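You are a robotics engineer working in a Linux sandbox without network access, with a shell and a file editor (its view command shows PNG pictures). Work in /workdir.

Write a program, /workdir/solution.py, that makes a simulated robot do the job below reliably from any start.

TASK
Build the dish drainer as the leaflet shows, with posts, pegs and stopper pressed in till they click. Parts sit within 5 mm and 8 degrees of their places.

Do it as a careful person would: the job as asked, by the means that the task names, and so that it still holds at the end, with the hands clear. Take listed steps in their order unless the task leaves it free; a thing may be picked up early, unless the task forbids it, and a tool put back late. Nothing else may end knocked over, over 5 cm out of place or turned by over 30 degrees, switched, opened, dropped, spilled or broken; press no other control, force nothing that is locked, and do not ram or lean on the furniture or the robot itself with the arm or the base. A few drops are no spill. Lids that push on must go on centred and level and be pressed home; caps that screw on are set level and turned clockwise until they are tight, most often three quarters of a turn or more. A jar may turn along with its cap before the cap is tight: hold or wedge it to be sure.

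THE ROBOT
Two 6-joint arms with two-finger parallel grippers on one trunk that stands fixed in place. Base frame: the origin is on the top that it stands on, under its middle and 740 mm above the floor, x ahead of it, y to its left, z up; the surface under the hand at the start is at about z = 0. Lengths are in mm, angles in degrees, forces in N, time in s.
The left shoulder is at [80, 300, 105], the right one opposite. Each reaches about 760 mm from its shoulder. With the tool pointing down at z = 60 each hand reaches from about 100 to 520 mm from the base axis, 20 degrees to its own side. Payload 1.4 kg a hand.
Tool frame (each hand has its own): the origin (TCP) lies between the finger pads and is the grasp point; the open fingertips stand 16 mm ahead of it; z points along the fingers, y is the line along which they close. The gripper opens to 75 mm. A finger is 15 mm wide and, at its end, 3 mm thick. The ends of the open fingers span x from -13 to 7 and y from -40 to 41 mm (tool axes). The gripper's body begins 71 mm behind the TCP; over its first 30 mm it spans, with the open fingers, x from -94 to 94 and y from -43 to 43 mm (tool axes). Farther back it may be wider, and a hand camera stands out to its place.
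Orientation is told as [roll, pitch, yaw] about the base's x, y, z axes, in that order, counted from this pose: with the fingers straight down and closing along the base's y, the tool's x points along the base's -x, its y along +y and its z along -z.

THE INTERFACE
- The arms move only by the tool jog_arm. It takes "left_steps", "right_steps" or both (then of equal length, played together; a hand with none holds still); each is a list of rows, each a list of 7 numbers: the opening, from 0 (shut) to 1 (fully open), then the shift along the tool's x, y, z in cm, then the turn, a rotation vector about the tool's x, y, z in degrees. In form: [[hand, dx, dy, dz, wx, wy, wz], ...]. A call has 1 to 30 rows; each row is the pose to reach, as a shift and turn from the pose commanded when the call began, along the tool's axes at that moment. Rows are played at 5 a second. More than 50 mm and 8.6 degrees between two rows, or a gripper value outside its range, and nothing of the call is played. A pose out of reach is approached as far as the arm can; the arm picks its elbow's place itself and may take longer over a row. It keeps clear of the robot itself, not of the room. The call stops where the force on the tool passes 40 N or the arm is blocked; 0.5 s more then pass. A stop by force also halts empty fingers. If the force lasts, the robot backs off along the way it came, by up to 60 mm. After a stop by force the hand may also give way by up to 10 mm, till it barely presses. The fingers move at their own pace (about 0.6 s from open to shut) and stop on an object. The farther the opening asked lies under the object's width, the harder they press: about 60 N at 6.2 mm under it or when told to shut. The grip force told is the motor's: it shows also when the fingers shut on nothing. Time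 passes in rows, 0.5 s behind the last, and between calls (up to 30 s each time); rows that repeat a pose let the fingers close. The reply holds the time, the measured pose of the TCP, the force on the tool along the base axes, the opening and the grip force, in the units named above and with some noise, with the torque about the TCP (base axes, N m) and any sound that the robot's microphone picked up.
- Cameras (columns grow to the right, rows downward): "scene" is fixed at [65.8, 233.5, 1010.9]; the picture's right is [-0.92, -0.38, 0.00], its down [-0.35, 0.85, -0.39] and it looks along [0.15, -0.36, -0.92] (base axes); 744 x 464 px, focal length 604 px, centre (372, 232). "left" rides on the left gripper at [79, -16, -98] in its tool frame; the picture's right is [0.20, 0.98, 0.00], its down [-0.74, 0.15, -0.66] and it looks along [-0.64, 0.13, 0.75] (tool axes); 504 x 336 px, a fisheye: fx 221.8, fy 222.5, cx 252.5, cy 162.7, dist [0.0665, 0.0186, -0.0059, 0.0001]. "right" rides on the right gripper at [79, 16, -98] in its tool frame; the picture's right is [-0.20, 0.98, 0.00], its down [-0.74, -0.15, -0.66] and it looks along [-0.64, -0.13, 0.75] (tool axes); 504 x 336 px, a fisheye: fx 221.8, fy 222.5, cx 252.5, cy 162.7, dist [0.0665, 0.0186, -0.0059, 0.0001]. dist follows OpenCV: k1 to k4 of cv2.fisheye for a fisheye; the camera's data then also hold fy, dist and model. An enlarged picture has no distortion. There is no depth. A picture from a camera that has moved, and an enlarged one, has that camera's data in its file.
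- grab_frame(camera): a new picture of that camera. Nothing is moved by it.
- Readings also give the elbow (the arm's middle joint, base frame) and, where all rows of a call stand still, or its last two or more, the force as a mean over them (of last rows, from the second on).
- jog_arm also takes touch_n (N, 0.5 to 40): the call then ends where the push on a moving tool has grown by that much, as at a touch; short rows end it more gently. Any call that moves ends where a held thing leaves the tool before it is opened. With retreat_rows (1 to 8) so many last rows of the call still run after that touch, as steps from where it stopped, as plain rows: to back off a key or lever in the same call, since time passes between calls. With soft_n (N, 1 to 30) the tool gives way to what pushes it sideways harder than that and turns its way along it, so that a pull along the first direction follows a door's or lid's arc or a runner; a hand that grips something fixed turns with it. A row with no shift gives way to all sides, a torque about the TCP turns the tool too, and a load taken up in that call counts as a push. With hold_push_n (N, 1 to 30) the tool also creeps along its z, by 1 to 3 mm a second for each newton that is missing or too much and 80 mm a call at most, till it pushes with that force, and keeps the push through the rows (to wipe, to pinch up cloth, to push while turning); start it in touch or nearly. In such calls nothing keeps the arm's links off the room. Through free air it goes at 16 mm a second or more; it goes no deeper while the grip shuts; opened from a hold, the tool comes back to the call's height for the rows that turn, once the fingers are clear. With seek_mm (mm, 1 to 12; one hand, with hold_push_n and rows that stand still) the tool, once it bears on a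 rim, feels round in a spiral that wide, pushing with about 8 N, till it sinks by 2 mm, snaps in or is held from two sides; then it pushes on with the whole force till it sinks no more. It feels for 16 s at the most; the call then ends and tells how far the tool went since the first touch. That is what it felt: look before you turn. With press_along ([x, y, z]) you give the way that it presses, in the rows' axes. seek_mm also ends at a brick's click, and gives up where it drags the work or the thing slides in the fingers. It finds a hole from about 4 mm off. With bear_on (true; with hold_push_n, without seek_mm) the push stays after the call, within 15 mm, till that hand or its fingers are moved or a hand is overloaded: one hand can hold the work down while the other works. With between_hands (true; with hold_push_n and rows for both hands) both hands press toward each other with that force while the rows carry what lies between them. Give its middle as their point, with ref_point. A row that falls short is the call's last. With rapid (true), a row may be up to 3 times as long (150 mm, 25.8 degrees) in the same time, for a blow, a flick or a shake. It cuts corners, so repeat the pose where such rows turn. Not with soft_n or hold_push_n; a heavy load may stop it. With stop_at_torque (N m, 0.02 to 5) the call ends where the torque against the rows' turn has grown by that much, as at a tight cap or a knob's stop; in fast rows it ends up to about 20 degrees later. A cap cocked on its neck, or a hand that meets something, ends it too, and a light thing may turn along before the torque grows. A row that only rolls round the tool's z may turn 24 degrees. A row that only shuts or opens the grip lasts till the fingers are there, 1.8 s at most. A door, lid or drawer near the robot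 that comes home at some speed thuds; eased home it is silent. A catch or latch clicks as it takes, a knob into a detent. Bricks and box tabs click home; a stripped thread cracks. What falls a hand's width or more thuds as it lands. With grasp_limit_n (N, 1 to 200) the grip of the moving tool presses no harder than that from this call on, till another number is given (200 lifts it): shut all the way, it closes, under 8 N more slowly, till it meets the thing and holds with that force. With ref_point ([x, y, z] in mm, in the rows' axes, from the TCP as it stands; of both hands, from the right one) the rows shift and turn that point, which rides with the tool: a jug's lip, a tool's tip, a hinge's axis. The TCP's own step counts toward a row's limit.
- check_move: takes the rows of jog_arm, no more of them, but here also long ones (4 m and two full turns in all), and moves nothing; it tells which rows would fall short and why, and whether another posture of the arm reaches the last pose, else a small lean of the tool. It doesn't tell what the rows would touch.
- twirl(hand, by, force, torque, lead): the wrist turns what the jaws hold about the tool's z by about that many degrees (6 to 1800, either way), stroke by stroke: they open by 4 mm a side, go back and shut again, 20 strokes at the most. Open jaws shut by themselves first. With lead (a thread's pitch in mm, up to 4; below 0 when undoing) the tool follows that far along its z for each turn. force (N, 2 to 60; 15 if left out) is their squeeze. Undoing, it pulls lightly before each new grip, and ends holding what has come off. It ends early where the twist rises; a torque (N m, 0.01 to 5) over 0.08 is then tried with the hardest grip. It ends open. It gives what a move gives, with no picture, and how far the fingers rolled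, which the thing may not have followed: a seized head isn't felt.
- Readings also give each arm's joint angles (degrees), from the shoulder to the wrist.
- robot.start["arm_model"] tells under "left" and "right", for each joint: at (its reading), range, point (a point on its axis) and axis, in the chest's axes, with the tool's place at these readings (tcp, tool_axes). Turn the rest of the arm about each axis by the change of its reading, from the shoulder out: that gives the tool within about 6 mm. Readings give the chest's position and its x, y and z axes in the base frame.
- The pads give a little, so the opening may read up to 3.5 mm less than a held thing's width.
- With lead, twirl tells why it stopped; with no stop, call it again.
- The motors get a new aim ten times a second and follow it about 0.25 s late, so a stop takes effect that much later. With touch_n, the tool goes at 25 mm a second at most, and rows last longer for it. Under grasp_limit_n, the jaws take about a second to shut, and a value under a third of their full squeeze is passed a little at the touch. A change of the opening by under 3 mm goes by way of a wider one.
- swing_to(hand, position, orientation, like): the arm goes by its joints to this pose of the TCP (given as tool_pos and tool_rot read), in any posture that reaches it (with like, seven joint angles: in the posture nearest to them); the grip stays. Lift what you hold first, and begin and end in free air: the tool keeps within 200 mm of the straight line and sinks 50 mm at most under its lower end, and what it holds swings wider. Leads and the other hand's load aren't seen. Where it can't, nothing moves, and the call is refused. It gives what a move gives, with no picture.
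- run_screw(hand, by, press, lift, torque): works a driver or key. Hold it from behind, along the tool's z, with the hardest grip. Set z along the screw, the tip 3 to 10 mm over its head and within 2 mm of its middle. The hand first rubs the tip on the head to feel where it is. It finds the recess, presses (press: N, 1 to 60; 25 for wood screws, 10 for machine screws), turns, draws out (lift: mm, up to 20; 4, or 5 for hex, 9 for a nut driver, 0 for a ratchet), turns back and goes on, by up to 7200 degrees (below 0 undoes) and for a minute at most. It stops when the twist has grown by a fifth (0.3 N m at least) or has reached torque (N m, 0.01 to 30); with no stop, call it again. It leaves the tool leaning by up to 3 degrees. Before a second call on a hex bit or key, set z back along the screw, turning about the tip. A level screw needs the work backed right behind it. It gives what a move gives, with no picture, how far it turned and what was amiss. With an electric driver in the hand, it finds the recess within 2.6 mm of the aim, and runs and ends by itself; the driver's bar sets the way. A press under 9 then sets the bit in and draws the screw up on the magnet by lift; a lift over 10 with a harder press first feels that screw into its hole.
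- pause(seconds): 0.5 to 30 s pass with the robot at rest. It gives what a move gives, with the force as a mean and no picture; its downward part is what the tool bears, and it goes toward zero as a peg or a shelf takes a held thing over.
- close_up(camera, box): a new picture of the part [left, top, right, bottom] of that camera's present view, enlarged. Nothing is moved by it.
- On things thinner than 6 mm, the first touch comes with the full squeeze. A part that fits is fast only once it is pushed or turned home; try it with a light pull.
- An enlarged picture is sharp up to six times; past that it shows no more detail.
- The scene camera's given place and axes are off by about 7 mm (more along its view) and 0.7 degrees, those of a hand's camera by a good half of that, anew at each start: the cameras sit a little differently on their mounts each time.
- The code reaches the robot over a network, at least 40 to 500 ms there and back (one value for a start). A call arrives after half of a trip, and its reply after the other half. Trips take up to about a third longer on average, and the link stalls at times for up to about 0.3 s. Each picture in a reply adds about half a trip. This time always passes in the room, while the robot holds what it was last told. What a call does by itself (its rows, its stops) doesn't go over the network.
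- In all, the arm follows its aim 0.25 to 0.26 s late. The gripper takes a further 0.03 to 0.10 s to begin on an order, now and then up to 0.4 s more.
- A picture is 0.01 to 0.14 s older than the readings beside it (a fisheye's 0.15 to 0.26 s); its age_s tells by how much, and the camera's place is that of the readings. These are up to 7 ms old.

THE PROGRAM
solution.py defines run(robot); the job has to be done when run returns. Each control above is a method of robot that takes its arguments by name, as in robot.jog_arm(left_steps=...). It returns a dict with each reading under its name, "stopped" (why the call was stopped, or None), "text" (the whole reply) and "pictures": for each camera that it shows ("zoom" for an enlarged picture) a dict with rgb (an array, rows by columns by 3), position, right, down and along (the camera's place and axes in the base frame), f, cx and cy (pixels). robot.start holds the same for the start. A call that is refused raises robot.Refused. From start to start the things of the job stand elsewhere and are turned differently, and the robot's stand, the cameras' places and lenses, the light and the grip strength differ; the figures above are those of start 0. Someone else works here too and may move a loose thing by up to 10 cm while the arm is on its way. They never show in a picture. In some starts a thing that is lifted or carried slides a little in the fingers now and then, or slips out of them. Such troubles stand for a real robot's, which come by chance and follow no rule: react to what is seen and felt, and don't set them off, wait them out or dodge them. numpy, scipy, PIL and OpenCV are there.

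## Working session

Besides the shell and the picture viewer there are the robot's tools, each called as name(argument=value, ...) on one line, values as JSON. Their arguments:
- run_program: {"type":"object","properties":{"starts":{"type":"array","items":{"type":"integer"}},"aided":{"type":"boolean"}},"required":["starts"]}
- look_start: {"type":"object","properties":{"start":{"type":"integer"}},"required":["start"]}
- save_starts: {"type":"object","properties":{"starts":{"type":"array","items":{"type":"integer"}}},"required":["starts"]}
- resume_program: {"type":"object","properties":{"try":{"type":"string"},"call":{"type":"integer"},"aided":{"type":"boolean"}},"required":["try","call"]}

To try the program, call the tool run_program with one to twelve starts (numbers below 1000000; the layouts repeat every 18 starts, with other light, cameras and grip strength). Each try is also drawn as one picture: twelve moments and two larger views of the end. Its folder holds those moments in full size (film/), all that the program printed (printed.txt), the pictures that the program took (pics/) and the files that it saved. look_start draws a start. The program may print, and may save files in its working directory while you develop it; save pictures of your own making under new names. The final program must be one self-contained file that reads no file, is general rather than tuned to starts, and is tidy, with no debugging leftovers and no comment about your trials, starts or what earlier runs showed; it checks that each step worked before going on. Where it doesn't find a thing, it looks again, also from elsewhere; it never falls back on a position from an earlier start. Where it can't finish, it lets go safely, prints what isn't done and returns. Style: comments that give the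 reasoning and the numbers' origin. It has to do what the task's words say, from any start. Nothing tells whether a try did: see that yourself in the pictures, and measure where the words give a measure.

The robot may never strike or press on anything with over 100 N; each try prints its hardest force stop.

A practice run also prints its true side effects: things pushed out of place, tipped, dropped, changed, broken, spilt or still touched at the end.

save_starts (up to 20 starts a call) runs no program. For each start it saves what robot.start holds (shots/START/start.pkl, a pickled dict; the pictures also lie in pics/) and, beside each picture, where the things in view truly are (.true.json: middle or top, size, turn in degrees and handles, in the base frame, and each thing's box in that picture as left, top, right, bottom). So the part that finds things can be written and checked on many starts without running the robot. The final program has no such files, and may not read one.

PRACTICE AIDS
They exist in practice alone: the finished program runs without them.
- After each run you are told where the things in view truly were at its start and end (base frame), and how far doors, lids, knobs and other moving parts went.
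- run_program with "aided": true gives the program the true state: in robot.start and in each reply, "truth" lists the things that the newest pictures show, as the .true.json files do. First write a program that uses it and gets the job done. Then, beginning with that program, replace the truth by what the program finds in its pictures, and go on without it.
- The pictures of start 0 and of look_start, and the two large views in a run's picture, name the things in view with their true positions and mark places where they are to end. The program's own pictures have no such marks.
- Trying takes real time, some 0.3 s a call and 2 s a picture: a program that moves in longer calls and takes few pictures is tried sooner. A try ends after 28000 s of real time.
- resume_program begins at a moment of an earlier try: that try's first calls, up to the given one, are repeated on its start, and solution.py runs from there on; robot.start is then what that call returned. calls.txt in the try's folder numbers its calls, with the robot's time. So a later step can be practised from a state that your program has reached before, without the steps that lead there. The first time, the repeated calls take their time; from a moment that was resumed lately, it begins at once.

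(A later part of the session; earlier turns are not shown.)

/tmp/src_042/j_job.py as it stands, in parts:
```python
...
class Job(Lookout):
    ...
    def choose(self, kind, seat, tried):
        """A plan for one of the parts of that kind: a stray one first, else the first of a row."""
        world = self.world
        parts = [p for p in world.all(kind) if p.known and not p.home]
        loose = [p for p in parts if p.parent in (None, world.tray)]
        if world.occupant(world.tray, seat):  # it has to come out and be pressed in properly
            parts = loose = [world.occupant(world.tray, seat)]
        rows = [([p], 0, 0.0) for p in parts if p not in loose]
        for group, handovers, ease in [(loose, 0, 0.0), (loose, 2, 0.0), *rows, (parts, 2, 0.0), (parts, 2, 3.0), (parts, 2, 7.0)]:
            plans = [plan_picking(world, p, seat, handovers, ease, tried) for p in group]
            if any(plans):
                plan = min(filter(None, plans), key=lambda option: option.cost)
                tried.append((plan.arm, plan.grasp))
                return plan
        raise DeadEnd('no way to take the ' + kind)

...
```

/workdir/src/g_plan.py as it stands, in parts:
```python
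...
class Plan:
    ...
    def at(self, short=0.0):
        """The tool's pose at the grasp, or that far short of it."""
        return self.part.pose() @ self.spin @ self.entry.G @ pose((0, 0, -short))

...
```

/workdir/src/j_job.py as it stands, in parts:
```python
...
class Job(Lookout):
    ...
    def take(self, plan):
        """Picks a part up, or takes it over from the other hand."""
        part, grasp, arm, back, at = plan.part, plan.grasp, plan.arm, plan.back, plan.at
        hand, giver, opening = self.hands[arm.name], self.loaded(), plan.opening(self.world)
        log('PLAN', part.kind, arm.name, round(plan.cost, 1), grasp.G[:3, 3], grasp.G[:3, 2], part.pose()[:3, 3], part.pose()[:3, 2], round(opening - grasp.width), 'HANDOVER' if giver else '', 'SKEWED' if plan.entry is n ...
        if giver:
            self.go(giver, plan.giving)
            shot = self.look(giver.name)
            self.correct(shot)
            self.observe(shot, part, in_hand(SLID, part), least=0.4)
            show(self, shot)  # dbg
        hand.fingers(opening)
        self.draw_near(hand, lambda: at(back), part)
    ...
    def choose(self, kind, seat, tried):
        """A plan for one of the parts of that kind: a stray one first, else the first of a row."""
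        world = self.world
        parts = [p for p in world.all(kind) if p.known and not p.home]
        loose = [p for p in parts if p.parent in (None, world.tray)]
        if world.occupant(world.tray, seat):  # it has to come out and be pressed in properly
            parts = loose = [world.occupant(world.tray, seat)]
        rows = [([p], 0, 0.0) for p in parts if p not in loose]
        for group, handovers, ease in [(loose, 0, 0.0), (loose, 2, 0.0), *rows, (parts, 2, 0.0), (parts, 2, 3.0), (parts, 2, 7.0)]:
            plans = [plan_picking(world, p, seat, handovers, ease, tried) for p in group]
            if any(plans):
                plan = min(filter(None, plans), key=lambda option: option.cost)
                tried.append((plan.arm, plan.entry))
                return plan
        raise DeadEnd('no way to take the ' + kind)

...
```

```bash
cd /workdir && cp -r src /tmp/src_046 && cp /tmp/src_042/g_plan.py src/ && cp /tmp/src_042/a_base.py src/ && python3 - <<'E'
p='src/j_job.py'
s=open(p).read()
s=s.replace("tried.append((plan.arm, plan.entry))","tried.append((plan.arm, plan.grasp))")
s=s.replace(", 'SKEWED' if plan.entry is not grasp else '', plan.entry.G[:3, 1], at()[:3, 1])",")")
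open(p,'w').write(s)
E
diff -r src /tmp/src_042; ./final.sh; grep -n "entry" solution.py | head; python3 -m pyflakes solution.py; sed -n 232,258p src/j_job.py
```

```text
diff -r src/b_vision.py /tmp/src_042/b_vision.py
361c361
<     def __init__(self, T, info=None, pull=None, share=0.0, count=0, total=0, rims=()):
---
>     def __init__(self, T, info=None, pull=None, share=0.0, count=0, total=0):
364d363
<         self.rims = rims     # for each of the points on a hole's rim, whether it matched
398,399c397
<     return Fit(T, info, J.T @ (w * (offset - J @ x)), float(hit.mean()), int(hit.sum()), len(hit),
<                hit[kind[~spare] == 'bore'])
---
>     return Fit(T, info, J.T @ (w * (offset - J @ x)), float(hit.mean()), int(hit.sum()), len(hit))
diff -r src/f_find.py /tmp/src_042/f_find.py
221,222c221
<         outvoted = sum(fit.shows(0.8) for fit in fits) >= 2  # a far camera may be a few mm off
<         if seen and rests(world, part, T) and (outvoted or not any(fit.denies() for fit in fits)):
---
>         if seen and rests(world, part, T) and not any(fit.denies() for fit in fits):
diff -r src/j_job.py /tmp/src_042/j_job.py
245d244
<             was = part.pose()
247,251d245
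<             # A rail that has been moved lengthwise still matches in its long edges; only a hole tells where it is.
<             if part.kind in RAILS and was[2, 2] > 0.7 and sum(fit.rims) < 2:
<                 if len(fit.rims) >= 6 or gap(was, part.pose())[0] > 5:
<                     log('  NO HOLE', len(fit.rims), gap(was, part.pose())[0])  # dbg
<                     part.lose()
255c249
<         if part.known and not fit.shows() and (fit.total >= 10 or self.world.doubt(hand.arm, hand.arm.true_angles(), part) > 3.5):
---
>         if not fit.shows() and (fit.total >= 10 or self.world.doubt(hand.arm, hand.arm.true_angles(), part) > 3.5):
long lines 14 max 134
1360:                    and (np.abs(np.diff(np.log(light[1:-1] + 0.05))) < 0.15).all())
  2841  19220 143631 solution.py
                shot = self.zoom(shot, part.middle(part.pose()), 45)
                self.observe(shot, part)
            show(self, shot)  # dbg
            return
        if board:
            board.loosen(NUDGED)
            if self.observe_loose(shot, board, 0.4).denies():
                board.lose()
                raise Trouble('the %s has been moved' % board.kind)
            fit = self.observe(shot, part)
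        else:
            self.correct(shot, but=part)
            part.loosen(level(NUDGED, part.pose()))
            was = part.pose()
            fit = self.observe_loose(shot, part)
            # A rail that has been moved lengthwise still matches in its long edges; only a hole tells where it is.
            if part.kind in RAILS and was[2, 2] > 0.7 and sum(fit.rims) < 2:
                if len(fit.rims) >= 6 or gap(was, part.pose())[0] > 5:
                    log('  NO HOLE', len(fit.rims), gap(was, part.pose())[0])  # dbg
                    part.lose()
        self.review(shot, [part, board], 300)
        show(self, shot)  # dbg
        # A part that is merely hidden is taken where it was last seen, if the open fingers allow for the doubt.
        if part.known and not fit.shows() and (fit.total >= 10 or self.world.doubt(hand.arm, hand.arm.true_angles(), part) > 3.5):
            part.lose()
        if self.missing():
            raise Trouble('not where it was: ' + ', '.join(t.kind for t in self.missing()))
python3.13: No module named pyflakes
```

```bash
cd /workdir && cp solution.py keep/final_047.py && python3 tmp/lint.py; grep -n "def pose(self" -A4 solution.py | head -20
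```

```text
long lines 14 max 134
939:    def pose(self, x=None):
940-        return self.relative(x) if self.parent is None else self.parent.pose(x) @ self.relative(x)
941-
942-    def unknowns(self):
943-        return self.own if self.parent is None else np.r_[self.own, self.parent.unknowns()]
--
998:    def pose(self, x=None):
999-        return links(self.base, self.true_angles(x))[6]
1000-
1001-    def unknowns(self):
1002-        return self.own
--
1082:    def pose(self, x=None):
1083-        return self.camera.pose(x) @ self.aim
1084-
1085-    def pixels(self, points):
1086-        return self.view.project(apply(inv(self.pose()), points))
```

run_program(starts=[173,174,175,176,177,178,179,180,181,182,183,184])

```text
start 173: the program ran to its end; ended at 830 s after 418 calls; force stops 0; side effects: none; picture: runs/047_start173/film.png
truly, at the start (base frame, mm): drip tray middle [423.0, -304.0, 11.0], turned -91.0 degrees; plate hoop middle [314.0, -546.0, 47.0], turned -1.0 degrees; plate hoop middle [350.0, -546.0, 47.0], turned -1.0 degrees; plate hoop middle [386.0, -547.0, 47.0], turned -1.0 degrees; plate hoop middle [422.0, -547.0, 47.0], turned -1.0 degrees; plate hoop middle [458.0, -548.0, 47.0], turned -1.0 degrees; plate hoop middle [494.0, -548.0, 47.0], turned -1.0 degrees; cutlery cup middle [219.0, -621.0, 40.0], turned 11.0 degrees; cutlery cup middle [101.0, -459.0, 40.0], turned 169.0 degrees; long rail middle [212.0, -336.0, 7.0], turned -94.0 degrees; short rail middle [406.0, -105.0, 7.0], turned -3.0 degrees; long rail middle [264.0, -291.0, 7.0], turned -91.0 degrees; short rail middle [461.0, -57.0, 7.0], turned 0.0 degrees; corner post middle [197.0, 21.0, 50.0], turned 88.0 degrees; corner post middle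 [241.0, 20.0, 50.0], turned 88.0 degrees; corner post middle [285.0, 18.0, 50.0], turned 88.0 degrees
truly, at the end (base frame, mm): drip tray middle [423.0, -304.0, 11.0], turned -91.0 degrees; plate hoop middle [422.0, -320.0, 47.0], turned 89.0 degrees; plate hoop middle [423.0, -293.0, 47.0], turned 89.0 degrees; plate hoop middle [423.0, -267.0, 47.0], turned 88.0 degrees; plate hoop middle [424.0, -240.0, 47.0], turned 89.0 degrees; plate hoop middle [426.0, -213.0, 47.0], turned 89.0 degrees; plate hoop middle [426.0, -185.0, 47.0], turned 89.0 degrees; cutlery cup middle [386.0, -406.0, 45.0], turned 89.0 degrees; cutlery cup middle [454.0, -408.0, 45.0], turned 88.0 degrees; long rail middle [506.0, -306.0, 68.0], turned -91.0 degrees; short rail middle [426.0, -160.0, 82.0], turned -1.0 degrees; long rail middle [340.0, -301.0, 68.0], turned -92.0 degrees; short rail middle [420.0, -447.0, 82.0], turned -1.0 degrees; corner post middle [502.0, -449.0, 50.0], turned 59.0 degrees; corner post middle [336.0, -445.0, 50.0], turned 43.0 degrees; corner post middle [509.0, -163.0, 50.0], turned 89.0 degrees
cup: not where it was: cup
The dish drainer is built.

start 174: the program ran to its end; ended at 848 s after 407 calls; force stops 0; side effects: none; picture: runs/047_start174/film.png
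truly, at the start (base frame, mm): drip tray middle [375.0, -110.0, 11.0], turned -97.0 degrees; plate hoop middle [277.0, -381.0, 47.0], turned 5.0 degrees; plate hoop middle [313.0, -378.0, 47.0], turned 5.0 degrees; plate hoop middle [349.0, -375.0, 47.0], turned 5.0 degrees; plate hoop middle [385.0, -372.0, 47.0], turned 5.0 degrees; plate hoop middle [421.0, -369.0, 47.0], turned 5.0 degrees; plate hoop middle [457.0, -366.0, 47.0], turned 5.0 degrees; cutlery cup middle [112.0, -179.0, 40.0], turned 26.0 degrees; cutlery cup middle [190.0, -394.0, 40.0], turned -99.0 degrees; long rail middle [105.0, 22.0, 7.0], turned -89.0 degrees; short rail middle [405.0, 94.0, 7.0], turned -4.0 degrees; long rail middle [185.0, -38.0, 7.0], turned 88.0 degrees; short rail middle [396.0, 134.0, 7.0], turned 0.0 degrees; corner post middle [292.0, 179.0, 50.0], turned 90.0 degrees; corner post middle [336.0, 179.0, 50.0], turned 90.0 degrees; corner post middle [380.0, 179.0, 50.0], turned 90.0 degrees
truly, at the end (base frame, mm): drip tray middle [376.0, -109.0, 11.0], turned -97.0 degrees; plate hoop middle [374.0, -127.0, 47.0], turned 83.0 degrees; plate hoop middle [377.0, -100.0, 47.0], turned 83.0 degrees; plate hoop middle [381.0, -72.0, 47.0], turned 83.0 degrees; plate hoop middle [384.0, -46.0, 47.0], turned 83.0 degrees; plate hoop middle [387.0, -19.0, 47.0], turned 83.0 degrees; plate hoop middle [391.0, 10.0, 47.0], turned 83.0 degrees; cutlery cup middle [397.0, -217.0, 45.0], turned 83.0 degrees; cutlery cup middle [330.0, -209.0, 45.0], turned -97.0 degrees; long rail middle [294.0, -100.0, 68.0], turned -97.0 degrees; short rail middle [393.0, 32.0, 82.0], turned -7.0 degrees; long rail middle [458.0, -119.0, 68.0], turned 83.0 degrees; short rail middle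 [359.0, -251.0, 82.0], turned -7.0 degrees; corner post middle [441.0, -261.0, 50.0], turned 22.0 degrees; corner post middle [277.0, -241.0, 50.0], turned 13.0 degrees; corner post middle [476.0, 23.0, 50.0], turned 74.0 degrees
The dish drainer is built.

start 175: the program ran to its end; ended at 861 s after 388 calls; force stops 0; side effects: none; picture: runs/047_start175/film.png
truly, at the start (base frame, mm): drip tray middle [385.0, -305.0, 11.0], turned -84.0 degrees; plate hoop middle [316.0, -556.0, 47.0], turned 3.0 degrees; plate hoop middle [351.0, -554.0, 47.0], turned 3.0 degrees; plate hoop middle [387.0, -553.0, 47.0], turned 3.0 degrees; plate hoop middle [423.0, -551.0, 47.0], turned 3.0 degrees; plate hoop middle [459.0, -549.0, 47.0], turned 3.0 degrees; plate hoop middle [495.0, -548.0, 47.0], turned 3.0 degrees; cutlery cup middle [229.0, -651.0, 40.0], turned -49.0 degrees; cutlery cup middle [374.0, -653.0, 40.0], turned 92.0 degrees; long rail middle [215.0, -447.0, 7.0], turned -92.0 degrees; short rail middle [425.0, -104.0, 7.0], turned -4.0 degrees; long rail middle [104.0, -517.0, 7.0], turned 70.0 degrees; short rail middle [350.0, -51.0, 7.0], turned -2.0 degrees; corner post middle [219.0, 15.0, 50.0], turned 86.0 degrees; corner post middle [263.0, 12.0, 50.0], turned 86.0 degrees; corner post middle [306.0, 9.0, 50.0], turned 86.0 degrees
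truly, at the end (base frame, mm): drip tray middle [385.0, -305.0, 11.0], turned -84.0 degrees; plate hoop middle [388.0, -322.0, 47.0], turned 96.0 degrees; plate hoop middle [385.0, -295.0, 47.0], turned 96.0 degrees; plate hoop middle [381.0, -268.0, 47.0], turned 96.0 degrees; plate hoop middle [379.0, -241.0, 47.0], turned 96.0 degrees; plate hoop middle [376.0, -214.0, 47.0], turned 96.0 degrees; plate hoop middle [372.0, -187.0, 47.0], turned 96.0 degrees; cutlery cup middle [363.0, -412.0, 45.0], turned 97.0 degrees; cutlery cup middle [430.0, -405.0, 45.0], turned 96.0 degrees; long rail middle [303.0, -314.0, 68.0], turned -84.0 degrees; short rail middle [401.0, -446.0, 82.0], turned 6.0 degrees; long rail middle [468.0, -296.0, 68.0], turned -84.0 degrees; short rail middle [369.0, -163.0, 82.0], turned 6.0 degrees; corner post middle [483.0, -438.0, 50.0], turned 61.0 degrees; corner post middle [318.0, -456.0, 50.0], turned 45.0 degrees; corner post middle [452.0, -153.0, 50.0], turned 97.0 degrees
The dish drainer is built.

start 176: the program ran to its end; ended at 893 s after 441 calls; force stops 0; side effects: none; picture: runs/047_start176/film.png
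truly, at the start (base frame, mm): drip tray middle [410.0, -50.0, 11.0], turned -91.0 degrees; plate hoop middle [332.0, -341.0, 47.0], turned -2.0 degrees; plate hoop middle [368.0, -342.0, 47.0], turned -2.0 degrees; plate hoop middle [404.0, -344.0, 47.0], turned -2.0 degrees; plate hoop middle [440.0, -345.0, 47.0], turned -2.0 degrees; plate hoop middle [476.0, -347.0, 47.0], turned -2.0 degrees; plate hoop middle [512.0, -348.0, 47.0], turned -2.0 degrees; cutlery cup middle [240.0, -395.0, 40.0], turned -68.0 degrees; cutlery cup middle [44.0, -156.0, 40.0], turned -39.0 degrees; long rail middle [215.0, -47.0, 7.0], turned 92.0 degrees; short rail middle [403.0, 144.0, 7.0], turned 3.0 degrees; long rail middle [276.0, -21.0, 7.0], turned -90.0 degrees; short rail middle [396.0, 188.0, 7.0], turned -3.0 degrees; corner post middle [209.0, 239.0, 50.0], turned 91.0 degrees; corner post middle [253.0, 240.0, 50.0], turned 91.0 degrees; corner post middle [297.0, 240.0, 50.0], turned 91.0 degrees
truly, at the end (base frame, mm): drip tray middle [412.0, -50.0, 11.0], turned -91.0 degrees; plate hoop middle [411.0, -64.0, 47.0], turned 89.0 degrees; plate hoop middle [412.0, -40.0, 47.0], turned 89.0 degrees; plate hoop middle [413.0, -14.0, 47.0], turned 89.0 degrees; plate hoop middle [412.0, 13.0, 47.0], turned 89.0 degrees; plate hoop middle [412.0, 40.0, 47.0], turned 90.0 degrees; plate hoop middle [413.0, 67.0, 47.0], turned 89.0 degrees; cutlery cup middle [376.0, -153.0, 45.0], turned -91.0 degrees; cutlery cup middle [446.0, -154.0, 45.0], turned -91.0 degrees; long rail middle [494.0, -51.0, 68.0], turned 89.0 degrees; short rail middle [411.0, -194.0, 82.0], turned 0.0 degrees; long rail middle [329.0, -49.0, 68.0], turned -91.0 degrees; short rail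 middle [413.0, 93.0, 82.0], turned -1.0 degrees; corner post middle [328.0, -192.0, 50.0], turned 16.0 degrees; corner post middle [494.0, -194.0, 50.0], turned 14.0 degrees; corner post middle [496.0, 92.0, 50.0], turned 82.0 degrees
The dish drainer is built.

start 177: the program ran to its end; ended at 801 s after 398 calls; force stops 0; side effects: none; picture: runs/047_start177/film.png
truly, at the start (base frame, mm): drip tray middle [405.0, -304.0, 11.0], turned -88.0 degrees; plate hoop middle [310.0, -614.0, 47.0], turned 8.0 degrees; plate hoop middle [346.0, -609.0, 47.0], turned 8.0 degrees; plate hoop middle [382.0, -604.0, 47.0], turned 8.0 degrees; plate hoop middle [417.0, -599.0, 47.0], turned 8.0 degrees; plate hoop middle [453.0, -594.0, 47.0], turned 8.0 degrees; plate hoop middle [489.0, -589.0, 47.0], turned 8.0 degrees; cutlery cup middle [242.0, -557.0, 40.0], turned -3.0 degrees; cutlery cup middle [104.0, -528.0, 40.0], turned 157.0 degrees; long rail middle [171.0, -322.0, 7.0], turned -87.0 degrees; short rail middle [402.0, -105.0, 7.0], turned -2.0 degrees; long rail middle [247.0, -306.0, 7.0], turned -91.0 degrees; short rail middle [162.0, -94.0, 7.0], turned 165.0 degrees; corner post middle [287.0, -11.0, 50.0], turned 90.0 degrees; corner post middle [331.0, -11.0, 50.0], turned 90.0 degrees; corner post middle [375.0, -11.0, 50.0], turned 90.0 degrees
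truly, at the end (base frame, mm): drip tray middle [406.0, -304.0, 11.0], turned -88.0 degrees; plate hoop middle [407.0, -322.0, 47.0], turned 92.0 degrees; plate hoop middle [405.0, -295.0, 47.0], turned 92.0 degrees; plate hoop middle [405.0, -267.0, 47.0], turned 92.0 degrees; plate hoop middle [404.0, -241.0, 47.0], turned 92.0 degrees; plate hoop middle [403.0, -213.0, 47.0], turned 92.0 degrees; plate hoop middle [402.0, -186.0, 47.0], turned 92.0 degrees; cutlery cup middle [444.0, -406.0, 45.0], turned -88.0 degrees; cutlery cup middle [375.0, -408.0, 45.0], turned -88.0 degrees; long rail middle [323.0, -307.0, 68.0], turned 92.0 degrees; short rail middle [411.0, -447.0, 82.0], turned 2.0 degrees; long rail middle [489.0, -301.0, 68.0], turned 92.0 degrees; short rail middle [400.0, -161.0, 82.0], turned -178.0 degrees; corner post middle [494.0, -444.0, 50.0], turned 55.0 degrees; corner post middle [328.0, -450.0, 50.0], turned 62.0 degrees; corner post middle [484.0, -158.0, 50.0], turned 92.0 degrees
stopper: something holds the right arm back
The dish drainer is built.

start 178: the program ran to its end; ended at 942 s after 471 calls; force stops 0; side effects: none; picture: runs/047_start178/film.png
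truly, at the start (base frame, mm): drip tray middle [412.0, -256.0, 11.0], turned -87.0 degrees; plate hoop middle [307.0, -591.0, 47.0], turned -9.0 degrees; plate hoop middle [342.0, -597.0, 47.0], turned -9.0 degrees; plate hoop middle [378.0, -603.0, 47.0], turned -9.0 degrees; plate hoop middle [413.0, -609.0, 47.0], turned -9.0 degrees; plate hoop middle [449.0, -615.0, 47.0], turned -9.0 degrees; plate hoop middle [484.0, -621.0, 47.0], turned -9.0 degrees; cutlery cup middle [89.0, -445.0, 40.0], turned 64.0 degrees; cutlery cup middle [202.0, -629.0, 40.0], turned 146.0 degrees; long rail middle [199.0, -303.0, 7.0], turned -92.0 degrees; short rail middle [132.0, -161.0, 7.0], turned -96.0 degrees; long rail middle [261.0, -317.0, 7.0], turned -84.0 degrees; short rail middle [396.0, -66.0, 7.0], turned 0.0 degrees; corner post middle [146.0, -22.0, 50.0], turned 91.0 degrees; corner post middle [190.0, -22.0, 50.0], turned 91.0 degrees; corner post middle [234.0, -21.0, 50.0], turned 91.0 degrees
truly, at the end (base frame, mm): drip tray middle [412.0, -256.0, 11.0], turned -87.0 degrees; plate hoop middle [407.0, -139.0, 47.0], turned 93.0 degrees; plate hoop middle [407.0, -166.0, 47.0], turned 93.0 degrees; plate hoop middle [409.0, -193.0, 47.0], turned 92.0 degrees; plate hoop middle [410.0, -219.0, 47.0], turned 93.0 degrees; plate hoop middle [412.0, -246.0, 47.0], turned 93.0 degrees; plate hoop middle [413.0, -273.0, 47.0], turned 93.0 degrees; cutlery cup middle [450.0, -358.0, 45.0], turned 93.0 degrees; cutlery cup middle [383.0, -362.0, 45.0], turned -86.0 degrees; long rail middle [330.0, -260.0, 68.0], turned -87.0 degrees; short rail middle [418.0, -399.0, 82.0], turned -177.0 degrees; long rail middle [494.0, -252.0, 68.0], turned -88.0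 degrees; short rail middle [405.0, -114.0, 82.0], turned 2.0 degrees; corner post middle [335.0, -403.0, 50.0], turned -50.0 degrees; corner post middle [488.0, -110.0, 50.0], turned 93.0 degrees; corner post middle [322.0, -117.0, 50.0], turned 123.0 degrees
stopper: not where it was: cup
The dish drainer is built.

start 179: the program ran to its end; ended at 941 s after 449 calls; force stops 0; side effects: none; picture: runs/047_start179/film.png
truly, at the start (base frame, mm): drip tray middle [364.0, -259.0, 11.0], turned -90.0 degrees; plate hoop middle [236.0, -557.0, 47.0], turned 2.0 degrees; plate hoop middle [272.0, -556.0, 47.0], turned 2.0 degrees; plate hoop middle [307.0, -555.0, 47.0], turned 2.0 degrees; plate hoop middle [343.0, -554.0, 47.0], turned 2.0 degrees; plate hoop middle [379.0, -553.0, 47.0], turned 2.0 degrees; plate hoop middle [415.0, -552.0, 47.0], turned 2.0 degrees; cutlery cup middle [144.0, -433.0, 40.0], turned -10.0 degrees; cutlery cup middle [96.0, -579.0, 40.0], turned 125.0 degrees; long rail middle [168.0, -171.0, 7.0], turned 84.0 degrees; short rail middle [326.0, -54.0, 7.0], turned -2.0 degrees; long rail middle [225.0, -279.0, 7.0], turned -88.0 degrees; short rail middle [350.0, -10.0, 7.0], turned 2.0 degrees; corner post middle [218.0, 56.0, 50.0], turned 90.0 degrees; corner post middle [262.0, 57.0, 50.0], turned 90.0 degrees; corner post middle [306.0, 57.0, 50.0], turned 90.0 degrees
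truly, at the end (base frame, mm): drip tray middle [364.0, -259.0, 11.0], turned -90.0 degrees; plate hoop middle [364.0, -276.0, 47.0], turned 90.0 degrees; plate hoop middle [365.0, -249.0, 47.0], turned 90.0 degrees; plate hoop middle [365.0, -222.0, 47.0], turned 90.0 degrees; plate hoop middle [365.0, -195.0, 47.0], turned 89.0 degrees; plate hoop middle [365.0, -168.0, 47.0], turned 90.0 degrees; plate hoop middle [365.0, -141.0, 47.0], turned 89.0 degrees; cutlery cup middle [398.0, -363.0, 45.0], turned -90.0 degrees; cutlery cup middle [331.0, -362.0, 45.0], turned -90.0 degrees; long rail middle [448.0, -260.0, 68.0], turned -90.0 degrees; short rail middle [365.0, -116.0, 82.0], turned -1.0 degrees; long rail middle [281.0, -258.0, 68.0], turned -91.0 degrees; short rail middle [364.0, -402.0, 82.0], turned 0.0 degrees; corner post middle [280.0, -401.0, 50.0], turned 53.0 degrees; corner post middle [448.0, -117.0, 50.0], turned 90.0 degrees; corner post middle [282.0, -115.0, 50.0], turned 30.0 degrees
The dish drainer is built.

start 180: the program ran to its end; ended at 1067 s after 454 calls; force stops 0; side effects: none; picture: runs/047_start180/film.png
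truly, at the start (base frame, mm): drip tray middle [406.0, -110.0, 11.0], turned -93.0 degrees; plate hoop middle [303.0, -387.0, 47.0], turned 8.0 degrees; plate hoop middle [339.0, -382.0, 47.0], turned 8.0 degrees; plate hoop middle [375.0, -377.0, 47.0], turned 8.0 degrees; plate hoop middle [410.0, -372.0, 47.0], turned 8.0 degrees; plate hoop middle [446.0, -367.0, 47.0], turned 8.0 degrees; plate hoop middle [482.0, -362.0, 47.0], turned 8.0 degrees; cutlery cup middle [122.0, -25.0, 40.0], turned -28.0 degrees; cutlery cup middle [116.0, -112.0, 40.0], turned -62.0 degrees; long rail middle [231.0, -123.0, 7.0], turned -90.0 degrees; short rail middle [414.0, 89.0, 7.0], turned -6.0 degrees; long rail middle [267.0, -110.0, 7.0], turned -90.0 degrees; short rail middle [396.0, 134.0, 7.0], turned 0.0 degrees; corner post middle [230.0, 187.0, 50.0], turned 94.0 degrees; corner post middle [274.0, 190.0, 50.0], turned 94.0 degrees; corner post middle [318.0, 193.0, 50.0], turned 94.0 degrees
truly, at the end (base frame, mm): drip tray middle [409.0, -109.0, 11.0], turned -92.0 degrees; plate hoop middle [408.0, -126.0, 47.0], turned 88.0 degrees; plate hoop middle [410.0, -99.0, 47.0], turned 88.0 degrees; plate hoop middle [411.0, -72.0, 47.0], turned 88.0 degrees; plate hoop middle [412.0, -45.0, 47.0], turned 88.0 degrees; plate hoop middle [413.0, -18.0, 47.0], turned 88.0 degrees; plate hoop middle [414.0, 9.0, 47.0], turned 88.0 degrees; cutlery cup middle [439.0, -215.0, 45.0], turned -92.0 degrees; cutlery cup middle [370.0, -211.0, 45.0], turned -93.0 degrees; long rail middle [492.0, -112.0, 68.0], turned -92.0 degrees; short rail middle [403.0, -251.0, 82.0], turned -2.0 degrees; long rail middle [327.0, -105.0, 68.0], turned -93.0 degrees; short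 rail middle [415.0, 34.0, 82.0], turned -2.0 degrees; corner post middle [487.0, -255.0, 50.0], turned 18.0 degrees; corner post middle [321.0, -248.0, 50.0], turned 28.0 degrees; corner post middle [498.0, 31.0, 50.0], turned 73.0 degrees
The dish drainer is built.

start 181: the program crashed; ended at 65 s after 20 calls; force stops 0; side effects: none; picture: runs/047_start181/film.png
truly, at the start (base frame, mm): drip tray middle [419.0, -106.0, 11.0], turned -90.0 degrees; plate hoop middle [270.0, -339.0, 47.0], turned -2.0 degrees; plate hoop middle [306.0, -340.0, 47.0], turned -2.0 degrees; plate hoop middle [342.0, -341.0, 47.0], turned -2.0 degrees; plate hoop middle [378.0, -343.0, 47.0], turned -2.0 degrees; plate hoop middle [414.0, -344.0, 47.0], turned -2.0 degrees; plate hoop middle [450.0, -346.0, 47.0], turned -2.0 degrees; cutlery cup middle [575.0, -408.0, 40.0], turned 144.0 degrees; long rail middle [205.0, -93.0, 7.0], turned -95.0 degrees; short rail middle [396.0, 87.0, 7.0], turned 0.0 degrees; long rail middle [109.0, -84.0, 7.0], turned 85.0 degrees; short rail middle [338.0, 142.0, 7.0], turned 2.0 degrees; corner post middle [278.0, 190.0, 50.0], turned 90.0 degrees; corner post middle [322.0, 190.0, 50.0], turned 90.0 degrees; corner post middle [366.0, 190.0, 50.0], turned 90.0 degrees; corner post middle [410.0, 190.0, 50.0], turned 90.0 degrees
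truly, at the end (base frame, mm): drip tray middle [419.0, -106.0, 11.0], turned -90.0 degrees; plate hoop middle [270.0, -339.0, 47.0], turned -2.0 degrees; plate hoop middle [306.0, -340.0, 47.0], turned -2.0 degrees; plate hoop middle [342.0, -341.0, 47.0], turned -2.0 degrees; plate hoop middle [378.0, -343.0, 47.0], turned -2.0 degrees; plate hoop middle [414.0, -344.0, 47.0], turned -2.0 degrees; plate hoop middle [450.0, -346.0, 47.0], turned -2.0 degrees; cutlery cup middle [147.0, -405.0, 40.0], turned 76.0 degrees; cutlery cup middle [575.0, -408.0, 40.0], turned 144.0 degrees; long rail middle [205.0, -93.0, 7.0], turned -95.0 degrees; short rail middle [396.0, 87.0, 7.0], turned 0.0 degrees; long rail middle [109.0, -84.0, 7.0], turned 85.0 degrees; short rail middle [338.0, 142.0, 7.0], turned 2.0 degrees; corner post middle [278.0, 190.0, 50.0], turned 90.0 degrees; corner post middle [322.0, 190.0, 50.0], turned 90.0 degrees; corner post middle [366.0, 190.0, 50.0], turned 90.0 degrees
Traceback (most recent call last):
  File "solution.py", line 2837, in run
    step()
    ~~~~^^
  File "solution.py", line 2388, in survey
    self.look_round(scene)
    ~~~~~~~~~~~~~~~^^^^^^^
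  File "solution.py", line 2369, in look_round
    shot = self.view(at, 280.0 if sought.astray and sought.kind != 'long rail' else 380.0,
  File "solution.py", line 2251, in view
    return self.look(hand.name)
           ~~~~~~~~~^^^^^^^^^^^
  File "solution.py", line 2229, in look
    shot = Shot(self.world, camera, pic)
  File "solution.py", line 1044, in __init__
    self.name, self.pic, self.view = name, pic, View(pic, whole and whole.view.gain)
                                                ~~~~^^^^^^^^^^^^^^^^^^^^^^^^^^^^^^^^
  File "solution.py", line 124, in __init__
    self.gain = self.grey_of(img) if gain is None else gain
                ~~~~~~~~~~~~^^^^^
  File "solution.py", line 147, in grey_of
    return (grey * level).astype(np.float32)
                   ^^^^^
UnboundLocalError: cannot access local variable 'level' where it is not associated with a value

start 182: the program ran to its end; ended at 825 s after 403 calls; force stops 0; side effects: none; picture: runs/047_start182/film.png
truly, at the start (base frame, mm): drip tray middle [411.0, -210.0, 11.0], turned -90.0 degrees; plate hoop middle [346.0, -503.0, 47.0], turned 3.0 degrees; plate hoop middle [382.0, -501.0, 47.0], turned 3.0 degrees; plate hoop middle [418.0, -500.0, 47.0], turned 3.0 degrees; plate hoop middle [454.0, -498.0, 47.0], turned 3.0 degrees; plate hoop middle [490.0, -496.0, 47.0], turned 3.0 degrees; plate hoop middle [526.0, -495.0, 47.0], turned 3.0 degrees; cutlery cup middle [248.0, -504.0, 40.0], turned -86.0 degrees; cutlery cup middle [142.0, -475.0, 40.0], turned -129.0 degrees; long rail middle [189.0, -218.0, 7.0], turned -95.0 degrees; short rail middle [308.0, -9.0, 7.0], turned -175.0 degrees; long rail middle [256.0, -258.0, 7.0], turned -84.0 degrees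; short rail middle [408.0, 54.0, 7.0], turned -8.0 degrees; corner post middle [296.0, 122.0, 50.0], turned 87.0 degrees; corner post middle [340.0, 120.0, 50.0], turned 87.0 degrees; corner post middle [384.0, 118.0, 50.0], turned 87.0 degrees
truly, at the end (base frame, mm): drip tray middle [412.0, -210.0, 11.0], turned -90.0 degrees; plate hoop middle [413.0, -227.0, 47.0], turned 90.0 degrees; plate hoop middle [412.0, -200.0, 47.0], turned 90.0 degrees; plate hoop middle [413.0, -173.0, 47.0], turned 90.0 degrees; plate hoop middle [412.0, -146.0, 47.0], turned 90.0 degrees; plate hoop middle [411.0, -119.0, 47.0], turned 90.0 degrees; plate hoop middle [412.0, -92.0, 47.0], turned 90.0 degrees; cutlery cup middle [377.0, -313.0, 45.0], turned -90.0 degrees; cutlery cup middle [446.0, -313.0, 45.0], turned -90.0 degrees; long rail middle [329.0, -210.0, 68.0], turned -90.0 degrees; short rail middle [412.0, -352.0, 82.0], turned -180.0 degrees; long rail middle [495.0, -209.0, 68.0], turned 90.0 degrees; short rail middle [411.0, -66.0, 82.0], turned 0.0 degrees; corner post middle [495.0, -353.0, 50.0], turned 7.0 degrees; corner post middle [329.0, -353.0, 50.0], turned -2.0 degrees; corner post middle [495.0, -67.0, 50.0], turned 15.0 degrees
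The dish drainer is built.

start 183: the program ran to its end; ended at 498 s after 159 calls; force stops 0; side effects: none; picture: runs/047_start183/film.png
truly, at the start (base frame, mm): drip tray middle [354.0, -351.0, 11.0], turned -86.0 degrees; plate hoop middle [295.0, -599.0, 47.0], turned 3.0 degrees; plate hoop middle [331.0, -597.0, 47.0], turned 3.0 degrees; plate hoop middle [366.0, -595.0, 47.0], turned 3.0 degrees; plate hoop middle [402.0, -594.0, 47.0], turned 3.0 degrees; plate hoop middle [438.0, -592.0, 47.0], turned 3.0 degrees; cutlery cup middle [96.0, -581.0, 40.0], turned 134.0 degrees; cutlery cup middle [315.0, -706.0, 40.0], turned 88.0 degrees; long rail middle [181.0, -360.0, 7.0], turned -89.0 degrees; short rail middle [-14.0, -210.0, 7.0], turned -90.0 degrees; long rail middle [217.0, -360.0, 7.0], turned -90.0 degrees; short rail middle [349.0, -130.0, 7.0], turned -1.0 degrees; corner post middle [231.0, -61.0, 50.0], turned 94.0 degrees; corner post middle [275.0, -58.0, 50.0], turned 94.0 degrees; corner post middle [319.0, -55.0, 50.0], turned 94.0 degrees; corner post middle [363.0, -51.0, 50.0], turned 94.0 degrees
truly, at the end (base frame, mm): drip tray middle [354.0, -352.0, 11.0], turned -86.0 degrees; plate hoop middle [259.0, -601.0, 47.0], turned 3.0 degrees; plate hoop middle [295.0, -599.0, 47.0], turned 3.0 degrees; plate hoop middle [331.0, -597.0, 47.0], turned 3.0 degrees; plate hoop middle [366.0, -595.0, 47.0], turned 3.0 degrees; plate hoop middle [402.0, -594.0, 47.0], turned 3.0 degrees; plate hoop middle [438.0, -592.0, 47.0], turned 3.0 degrees; cutlery cup middle [96.0, -581.0, 40.0], turned 134.0 degrees; cutlery cup middle [315.0, -706.0, 40.0], turned 88.0 degrees; long rail middle [181.0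, -360.0, 7.0], turned -89.0 degrees; short rail middle [-14.0, -210.0, 7.0], turned -90.0 degrees; long rail middle [217.0, -360.0, 7.0], turned -90.0 degrees; short rail middle [349.0, -130.0, 7.0], turned -1.0 degrees; corner post middle [426.0, -203.0, 50.0], turned 87.0 degrees; corner post middle [260.0, -215.0, 50.0], turned 109.0 degrees; corner post middle [322.0, -52.0, 50.0], turned 94.0 degrees
hoop: no way to take the hoop
hoop: no way to take the hoop
hoop: no way to take the hoop
hoop: no way to take the hoop
hoop: no way to take the hoop
hoop: no way to take the hoop
hoop: no way to take the hoop
hoop: no way to take the hoop
hoop: no way to take the hoop
hoop: no way to take the hoop
hoop: no way to take the hoop
hoop: no way to take the hoop
post: no way to take the post
post: no way to take the post
hoop: no way to take the hoop
hoop: no way to take the hoop
hoop: no way to take the hoop
hoop: no way to take the hoop
hoop: no way to take the hoop
hoop: no way to take the hoop
post: no way to take the post
post: no way to take the post
hoop: no way to take the hoop
hoop: no way to take the hoop
hoop: no way to take the hoop
hoop: no way to take the hoop
hoop: no way to take the hoop
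hoop: no way to take the hoop
post: no way to take the post
post: no way to take the post
cup: no way to take the cup
cup: no way to take the cup
hoop: no way to take the hoop
hoop: no way to take the hoop
hoop: no way to take the hoop
hoop: no way to take the hoop
hoop: no way to take the hoop
Stopped: one try after another has failed
Not mounted: hoop, hoop, hoop, hoop, hoop, hoop, post, post, cup, cup, long rail, long rail, short rail, short rail

start 184: the program ran to its end; ended at 957 s after 413 calls; force stops 0; side effects: none; picture: runs/047_start184/film.png
truly, at the start (base frame, mm): drip tray middle [363.0, -371.0, 11.0], turned -92.0 degrees; plate hoop middle [258.0, -665.0, 47.0], turned 19.0 degrees; plate hoop middle [292.0, -654.0, 47.0], turned 19.0 degrees; plate hoop middle [326.0, -642.0, 47.0], turned 19.0 degrees; plate hoop middle [361.0, -631.0, 47.0], turned 19.0 degrees; plate hoop middle [395.0, -619.0, 47.0], turned 19.0 degrees; plate hoop middle [429.0, -608.0, 47.0], turned 19.0 degrees; cutlery cup middle [30.0, -464.0, 40.0], turned 57.0 degrees; cutlery cup middle [88.0, -595.0, 40.0], turned 120.0 degrees; long rail middle [153.0, -241.0, 7.0], turned 97.0 degrees; short rail middle [350.0, -175.0, 7.0], turned -2.0 degrees; long rail middle [213.0, -341.0, 7.0], turned -93.0 degrees; short rail middle [427.0, -119.0, 7.0], turned 1.0 degrees; corner post middle [284.0, -28.0, 50.0], turned 90.0 degrees; corner post middle [328.0, -27.0, 50.0], turned 90.0 degrees; corner post middle [372.0, -27.0, 50.0], turned 90.0 degrees
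truly, at the end (base frame, mm): drip tray middle [364.0, -371.0, 11.0], turned -92.0 degrees; plate hoop middle [363.0, -388.0, 47.0], turned 87.0 degrees; plate hoop middle [365.0, -361.0, 47.0], turned 88.0 degrees; plate hoop middle [366.0, -333.0, 47.0], turned 88.0 degrees; plate hoop middle [367.0, -307.0, 47.0], turned 88.0 degrees; plate hoop middle [368.0, -280.0, 47.0], turned 88.0 degrees; plate hoop middle [369.0, -252.0, 47.0], turned 88.0 degrees; cutlery cup middle [325.0, -472.0, 45.0], turned 88.0 degrees; cutlery cup middle [393.0, -476.0, 45.0], turned 87.0 degrees; long rail middle [281.0, -367.0, 68.0], turned 87.0 degrees; short rail middle [369.0, -227.0, 82.0], turned -2.0 degrees; long rail middle [447.0, -374.0, 68.0], turned 88.0 degrees; short rail middle [358.0, -513.0, 82.0], turned -3.0 degrees; corner post middle [275.0, -510.0, 50.0], turned 20.0 degrees; corner post middle [453.0, -231.0, 50.0], turned 5.0 degrees; corner post middle [287.0, -224.0, 50.0], turned 72.0 degrees
short rail: the short rail slipped out of the fingers
The dish drainer is built.
```

```bash
cd /workdir && sed -n 112,150p solution.py; cat runs/047_start183/calls.txt | head -70 | cut -c1-160; ls runs/047_start183/pics | head -80 | tr '\n' ' '; cat tmp/pre.py | head -60; cat tmp/m5.py; cat tmp/m3.py
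```

```text
class View:
    """One picture with its lens. Colours are scaled so that the grey table is about 1, 1, 1."""

    def __init__(self, pic, gain=None):
        self.f = np.array([pic['f'], pic.get('fy', pic['f'])])
        self.c = np.array([pic['cx'], pic['cy']]) - 0.5  # arrays count from a pixel's middle
        self.dist = pic.get('dist') if pic.get('model') == 'fisheye' else None
        self.given = self.placed(pic)
        self.rgb = np.asarray(pic['rgb'])
        self.h, self.w = self.rgb.shape[:2]
        # The lens blurs light, not pixel values: edges are placed in linear light (gamma 2.2).
        img = cv2.GaussianBlur((self.rgb.astype(np.float32) / 255) ** 2.2, (0, 0), 0.6) ** (1 / 2.2) * 255
        self.gain = self.grey_of(img) if gain is None else gain
        self.img = (img / self.gain).astype(np.float32)
        self.light = self.img ** 2.2
        self.maps = {}

    @staticmethod
    def placed(pic):
        U, _, V = np.linalg.svd(np.array([pic['right'], pic['down'], pic['along']], float).T)
        return pose(pic['position'], U @ V)

    @staticmethod
    def grey_of(img):
        px = img[::3, ::3].reshape(-1, 3)
        px = px[px.min(1) > 25]
        grey = np.ones(3)
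        for spread in (0.3, 0.15, 0.08):
            rel = px / grey
            near = px[np.ptp(rel, axis=1) < spread * rel.max(1)]
            if len(near) < 50:
                break
            near = near[near.sum(1) >= np.percentile(near.sum(1), 50)]
            grey = np.median(near / near.mean(1, keepdims=True), 0)
            level = np.percentile(near.mean(1), 35)
        return (grey * level).astype(np.float32)

    def project(self, P):
        P = np.asarray(P, float)
1 2.1 s jog_arm
2 3.9 s jog_arm
3 6.3 s jog_arm
4 9.5 s jog_arm
5 9.9 s grab_frame
6 13.4 s jog_arm
7 16.1 s jog_arm
8 16.5 s grab_frame
9 27.0 s jog_arm
10 32.4 s jog_arm
11 32.7 s grab_frame
12 44.0 s jog_arm
13 48.7 s jog_arm
14 49.1 s grab_frame
15 58.5 s jog_arm
16 63.4 s jog_arm
17 63.9 s grab_frame
18 71.8 s jog_arm
19 76.0 s jog_arm
20 76.3 s grab_frame
21 81.9 s jog_arm
22 82.3 s grab_frame
23 86.8 s jog_arm
24 87.1 s grab_frame
25 93.8 s jog_arm
26 94.2 s grab_frame
27 99.5 s jog_arm
28 99.8 s grab_frame
29 103.0 s jog_arm
30 103.3 s grab_frame
31 104.1 s grab_frame
32 107.2 s jog_arm
33 114.3 s jog_arm
34 116.2 s jog_arm
35 116.5 s grab_frame
36 120.7 s jog_arm
37 122.1 s jog_arm
38 123.7 s jog_arm
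39 131.0 s jog_arm
40 132.7 s jog_arm
41 133.0 s grab_frame
42 136.2 s jog_arm
43 136.5 s grab_frame
44 140.1 s jog_arm
45 142.8 s jog_arm
46 144.2 s jog_arm
47 145.2 s swing_to
48 146.9 s jog_arm
49 147.3 s grab_frame
50 151.9 s grab_frame
51 156.2 s grab_frame
52 160.6 s grab_frame
53 164.9 s grab_frame
54 169.8 s grab_frame
55 174.5 s grab_frame
56 179.5 s grab_frame
57 184.4 s grab_frame
58 189.0 s grab_frame
59 193.7 s grab_frame
60 198.3 s grab_frame
61 202.8 s grab_frame
62 214.3 s grab_frame
63 228.8 s grab_frame
64 231.1 s jog_arm
65 235.0 s jog_arm
66 242.1 s jog_arm
67 242.5 s grab_frame
68 248.8 s jog_arm
69 250.3 s jog_arm
70 251.8 s jog_arm
000_left.json 000_left.png 000_right.json 000_right.png 000_scene.json 000_scene.png 006_scene.json 006_scene.png 010_scene.json 010_scene.png 015_left.json 015_left.png 019_right.json 019_right.png 024_left.json 024_left.png 029_right.json 029_right.png 032_right.json 032_right.png 034_right.json 034_right.png 038_left.json 038_left.png 041_left.json 041_left.png 043_right.json 043_right.png 044_scene.json 044_scene.png 049_right.json 049_right.png 057_right.json 057_right.png 059_right.json 059_right.png 066_scene.json 066_scene.png 067_scene.json 067_scene.png 068_scene.json 068_scene.png 069_scene.json 069_scene.png 070_scene.json 070_scene.png 071_scene.json 071_scene.png 072_scene.json 072_scene.png 073_scene.json 073_scene.png 074_scene.json 074_scene.png 075_scene.json 075_scene.png 076_scene.json 076_scene.png 077_scene.json 077_scene.png 078_scene.json 078_scene.png 079_scene.json 079_scene.png 080_scene.json 080_scene.png 085_right.json 085_right.png 091_right.json 091_right.png 093_right.json 093_right.png 100_scene.json 100_scene.png 103_right.json 103_right.png 109_right.json 109_right.png 111_right.json 111_right.png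 import glob
exec(''.join(open(f).read() for f in sorted(glob.glob('/workdir/src/*.py')))+open('/workdir/tmp/dev.py').read())
def truth(i):
    seen={}
    for c in ['scene','left','right']:
        for t in json.load(open(f'/workdir/shots/{i}/pics/000_{c}.true.json'))['things']: seen[(t['name'],tuple(t['centre']))]=t
    return list(seen.values())
def start(i): return pickle.load(open(f'/workdir/shots/{i}/start.pkl','rb'))
import types
_mod = types.ModuleType('sol'); sys.modules['sol'] = _mod
for _k, _v in list(globals().items()):
    if isinstance(_v, type) and _v.__module__ == __name__: _v.__module__ = 'sol'; setattr(_mod, _k, _v)
class U(pickle.Unpickler):
    def persistent_load(self, k): return None if k == 'robot' else SHAPES[k]
def undump(path): return U(open(path, 'rb')).load()
def shot_of(run,no):
    d=glob.glob('/workdir/runs/%s*'%run)[0]
    w,name,pic,gain,aim=undump(d+'/st/shot%04d.pkl'%no)
    if pic['rgb'].ndim<3: pic['rgb']=cv2.imdecode(pic['rgb'],1)
    w.belief.P=w.belief.P.astype(float)+1e-9*np.eye(len(w.belief.P))*np.diag(w.belief.P)
    if 'jars' in w.__dict__:
        w.jar_rays=w.rays_to(w.__dict__.pop('jars')); y=w.__dict__.pop('wall'); w.wall_rays=w.rays_to([(100,y,0),(500,y,0)]) if y else []
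    for t in w.things: t.__dict__.setdefault('given_up',False); t.__dict__.setdefault('home',False); t.__dict__.setdefault('leads',[]); t.__dict__.setdefault('shots',[])
    s=Shot(w,name,pic); 
    if np.abs(aim-np.eye(4)).max()>1e-9:
        fake=types.SimpleNamespace(view=types.SimpleNamespace(gain=gain,given=s.view.given@inv(aim))); s=Shot(w,name,pic,fake)
    s.no=no
    return w,s
def keep(*a): pass
def show(*a): pass
def mark(*a): pass
def brief(t): return t
CASES = {('042_start170', 17, 37): [0], ('042_start160', 39, 112): [0]}
def main(robot):
    (name, call, _), seats = min(CASES.items(), key=lambda c: abs(c[0][2] - robot.start['t']))
    job = undump('/workdir/runs/%s/st/job%04d.pkl' % (name, call))
    N['calls'] = call
    for k in seats:
        try: job.mount(*SEATS[k])
        except Trouble as e: print(e)
        mark(job, 'done %d' % k)
        print(k, job.world.done(SEATS[k][1]))
    job.finish()
def main(robot):
    whole_job(robot)
```

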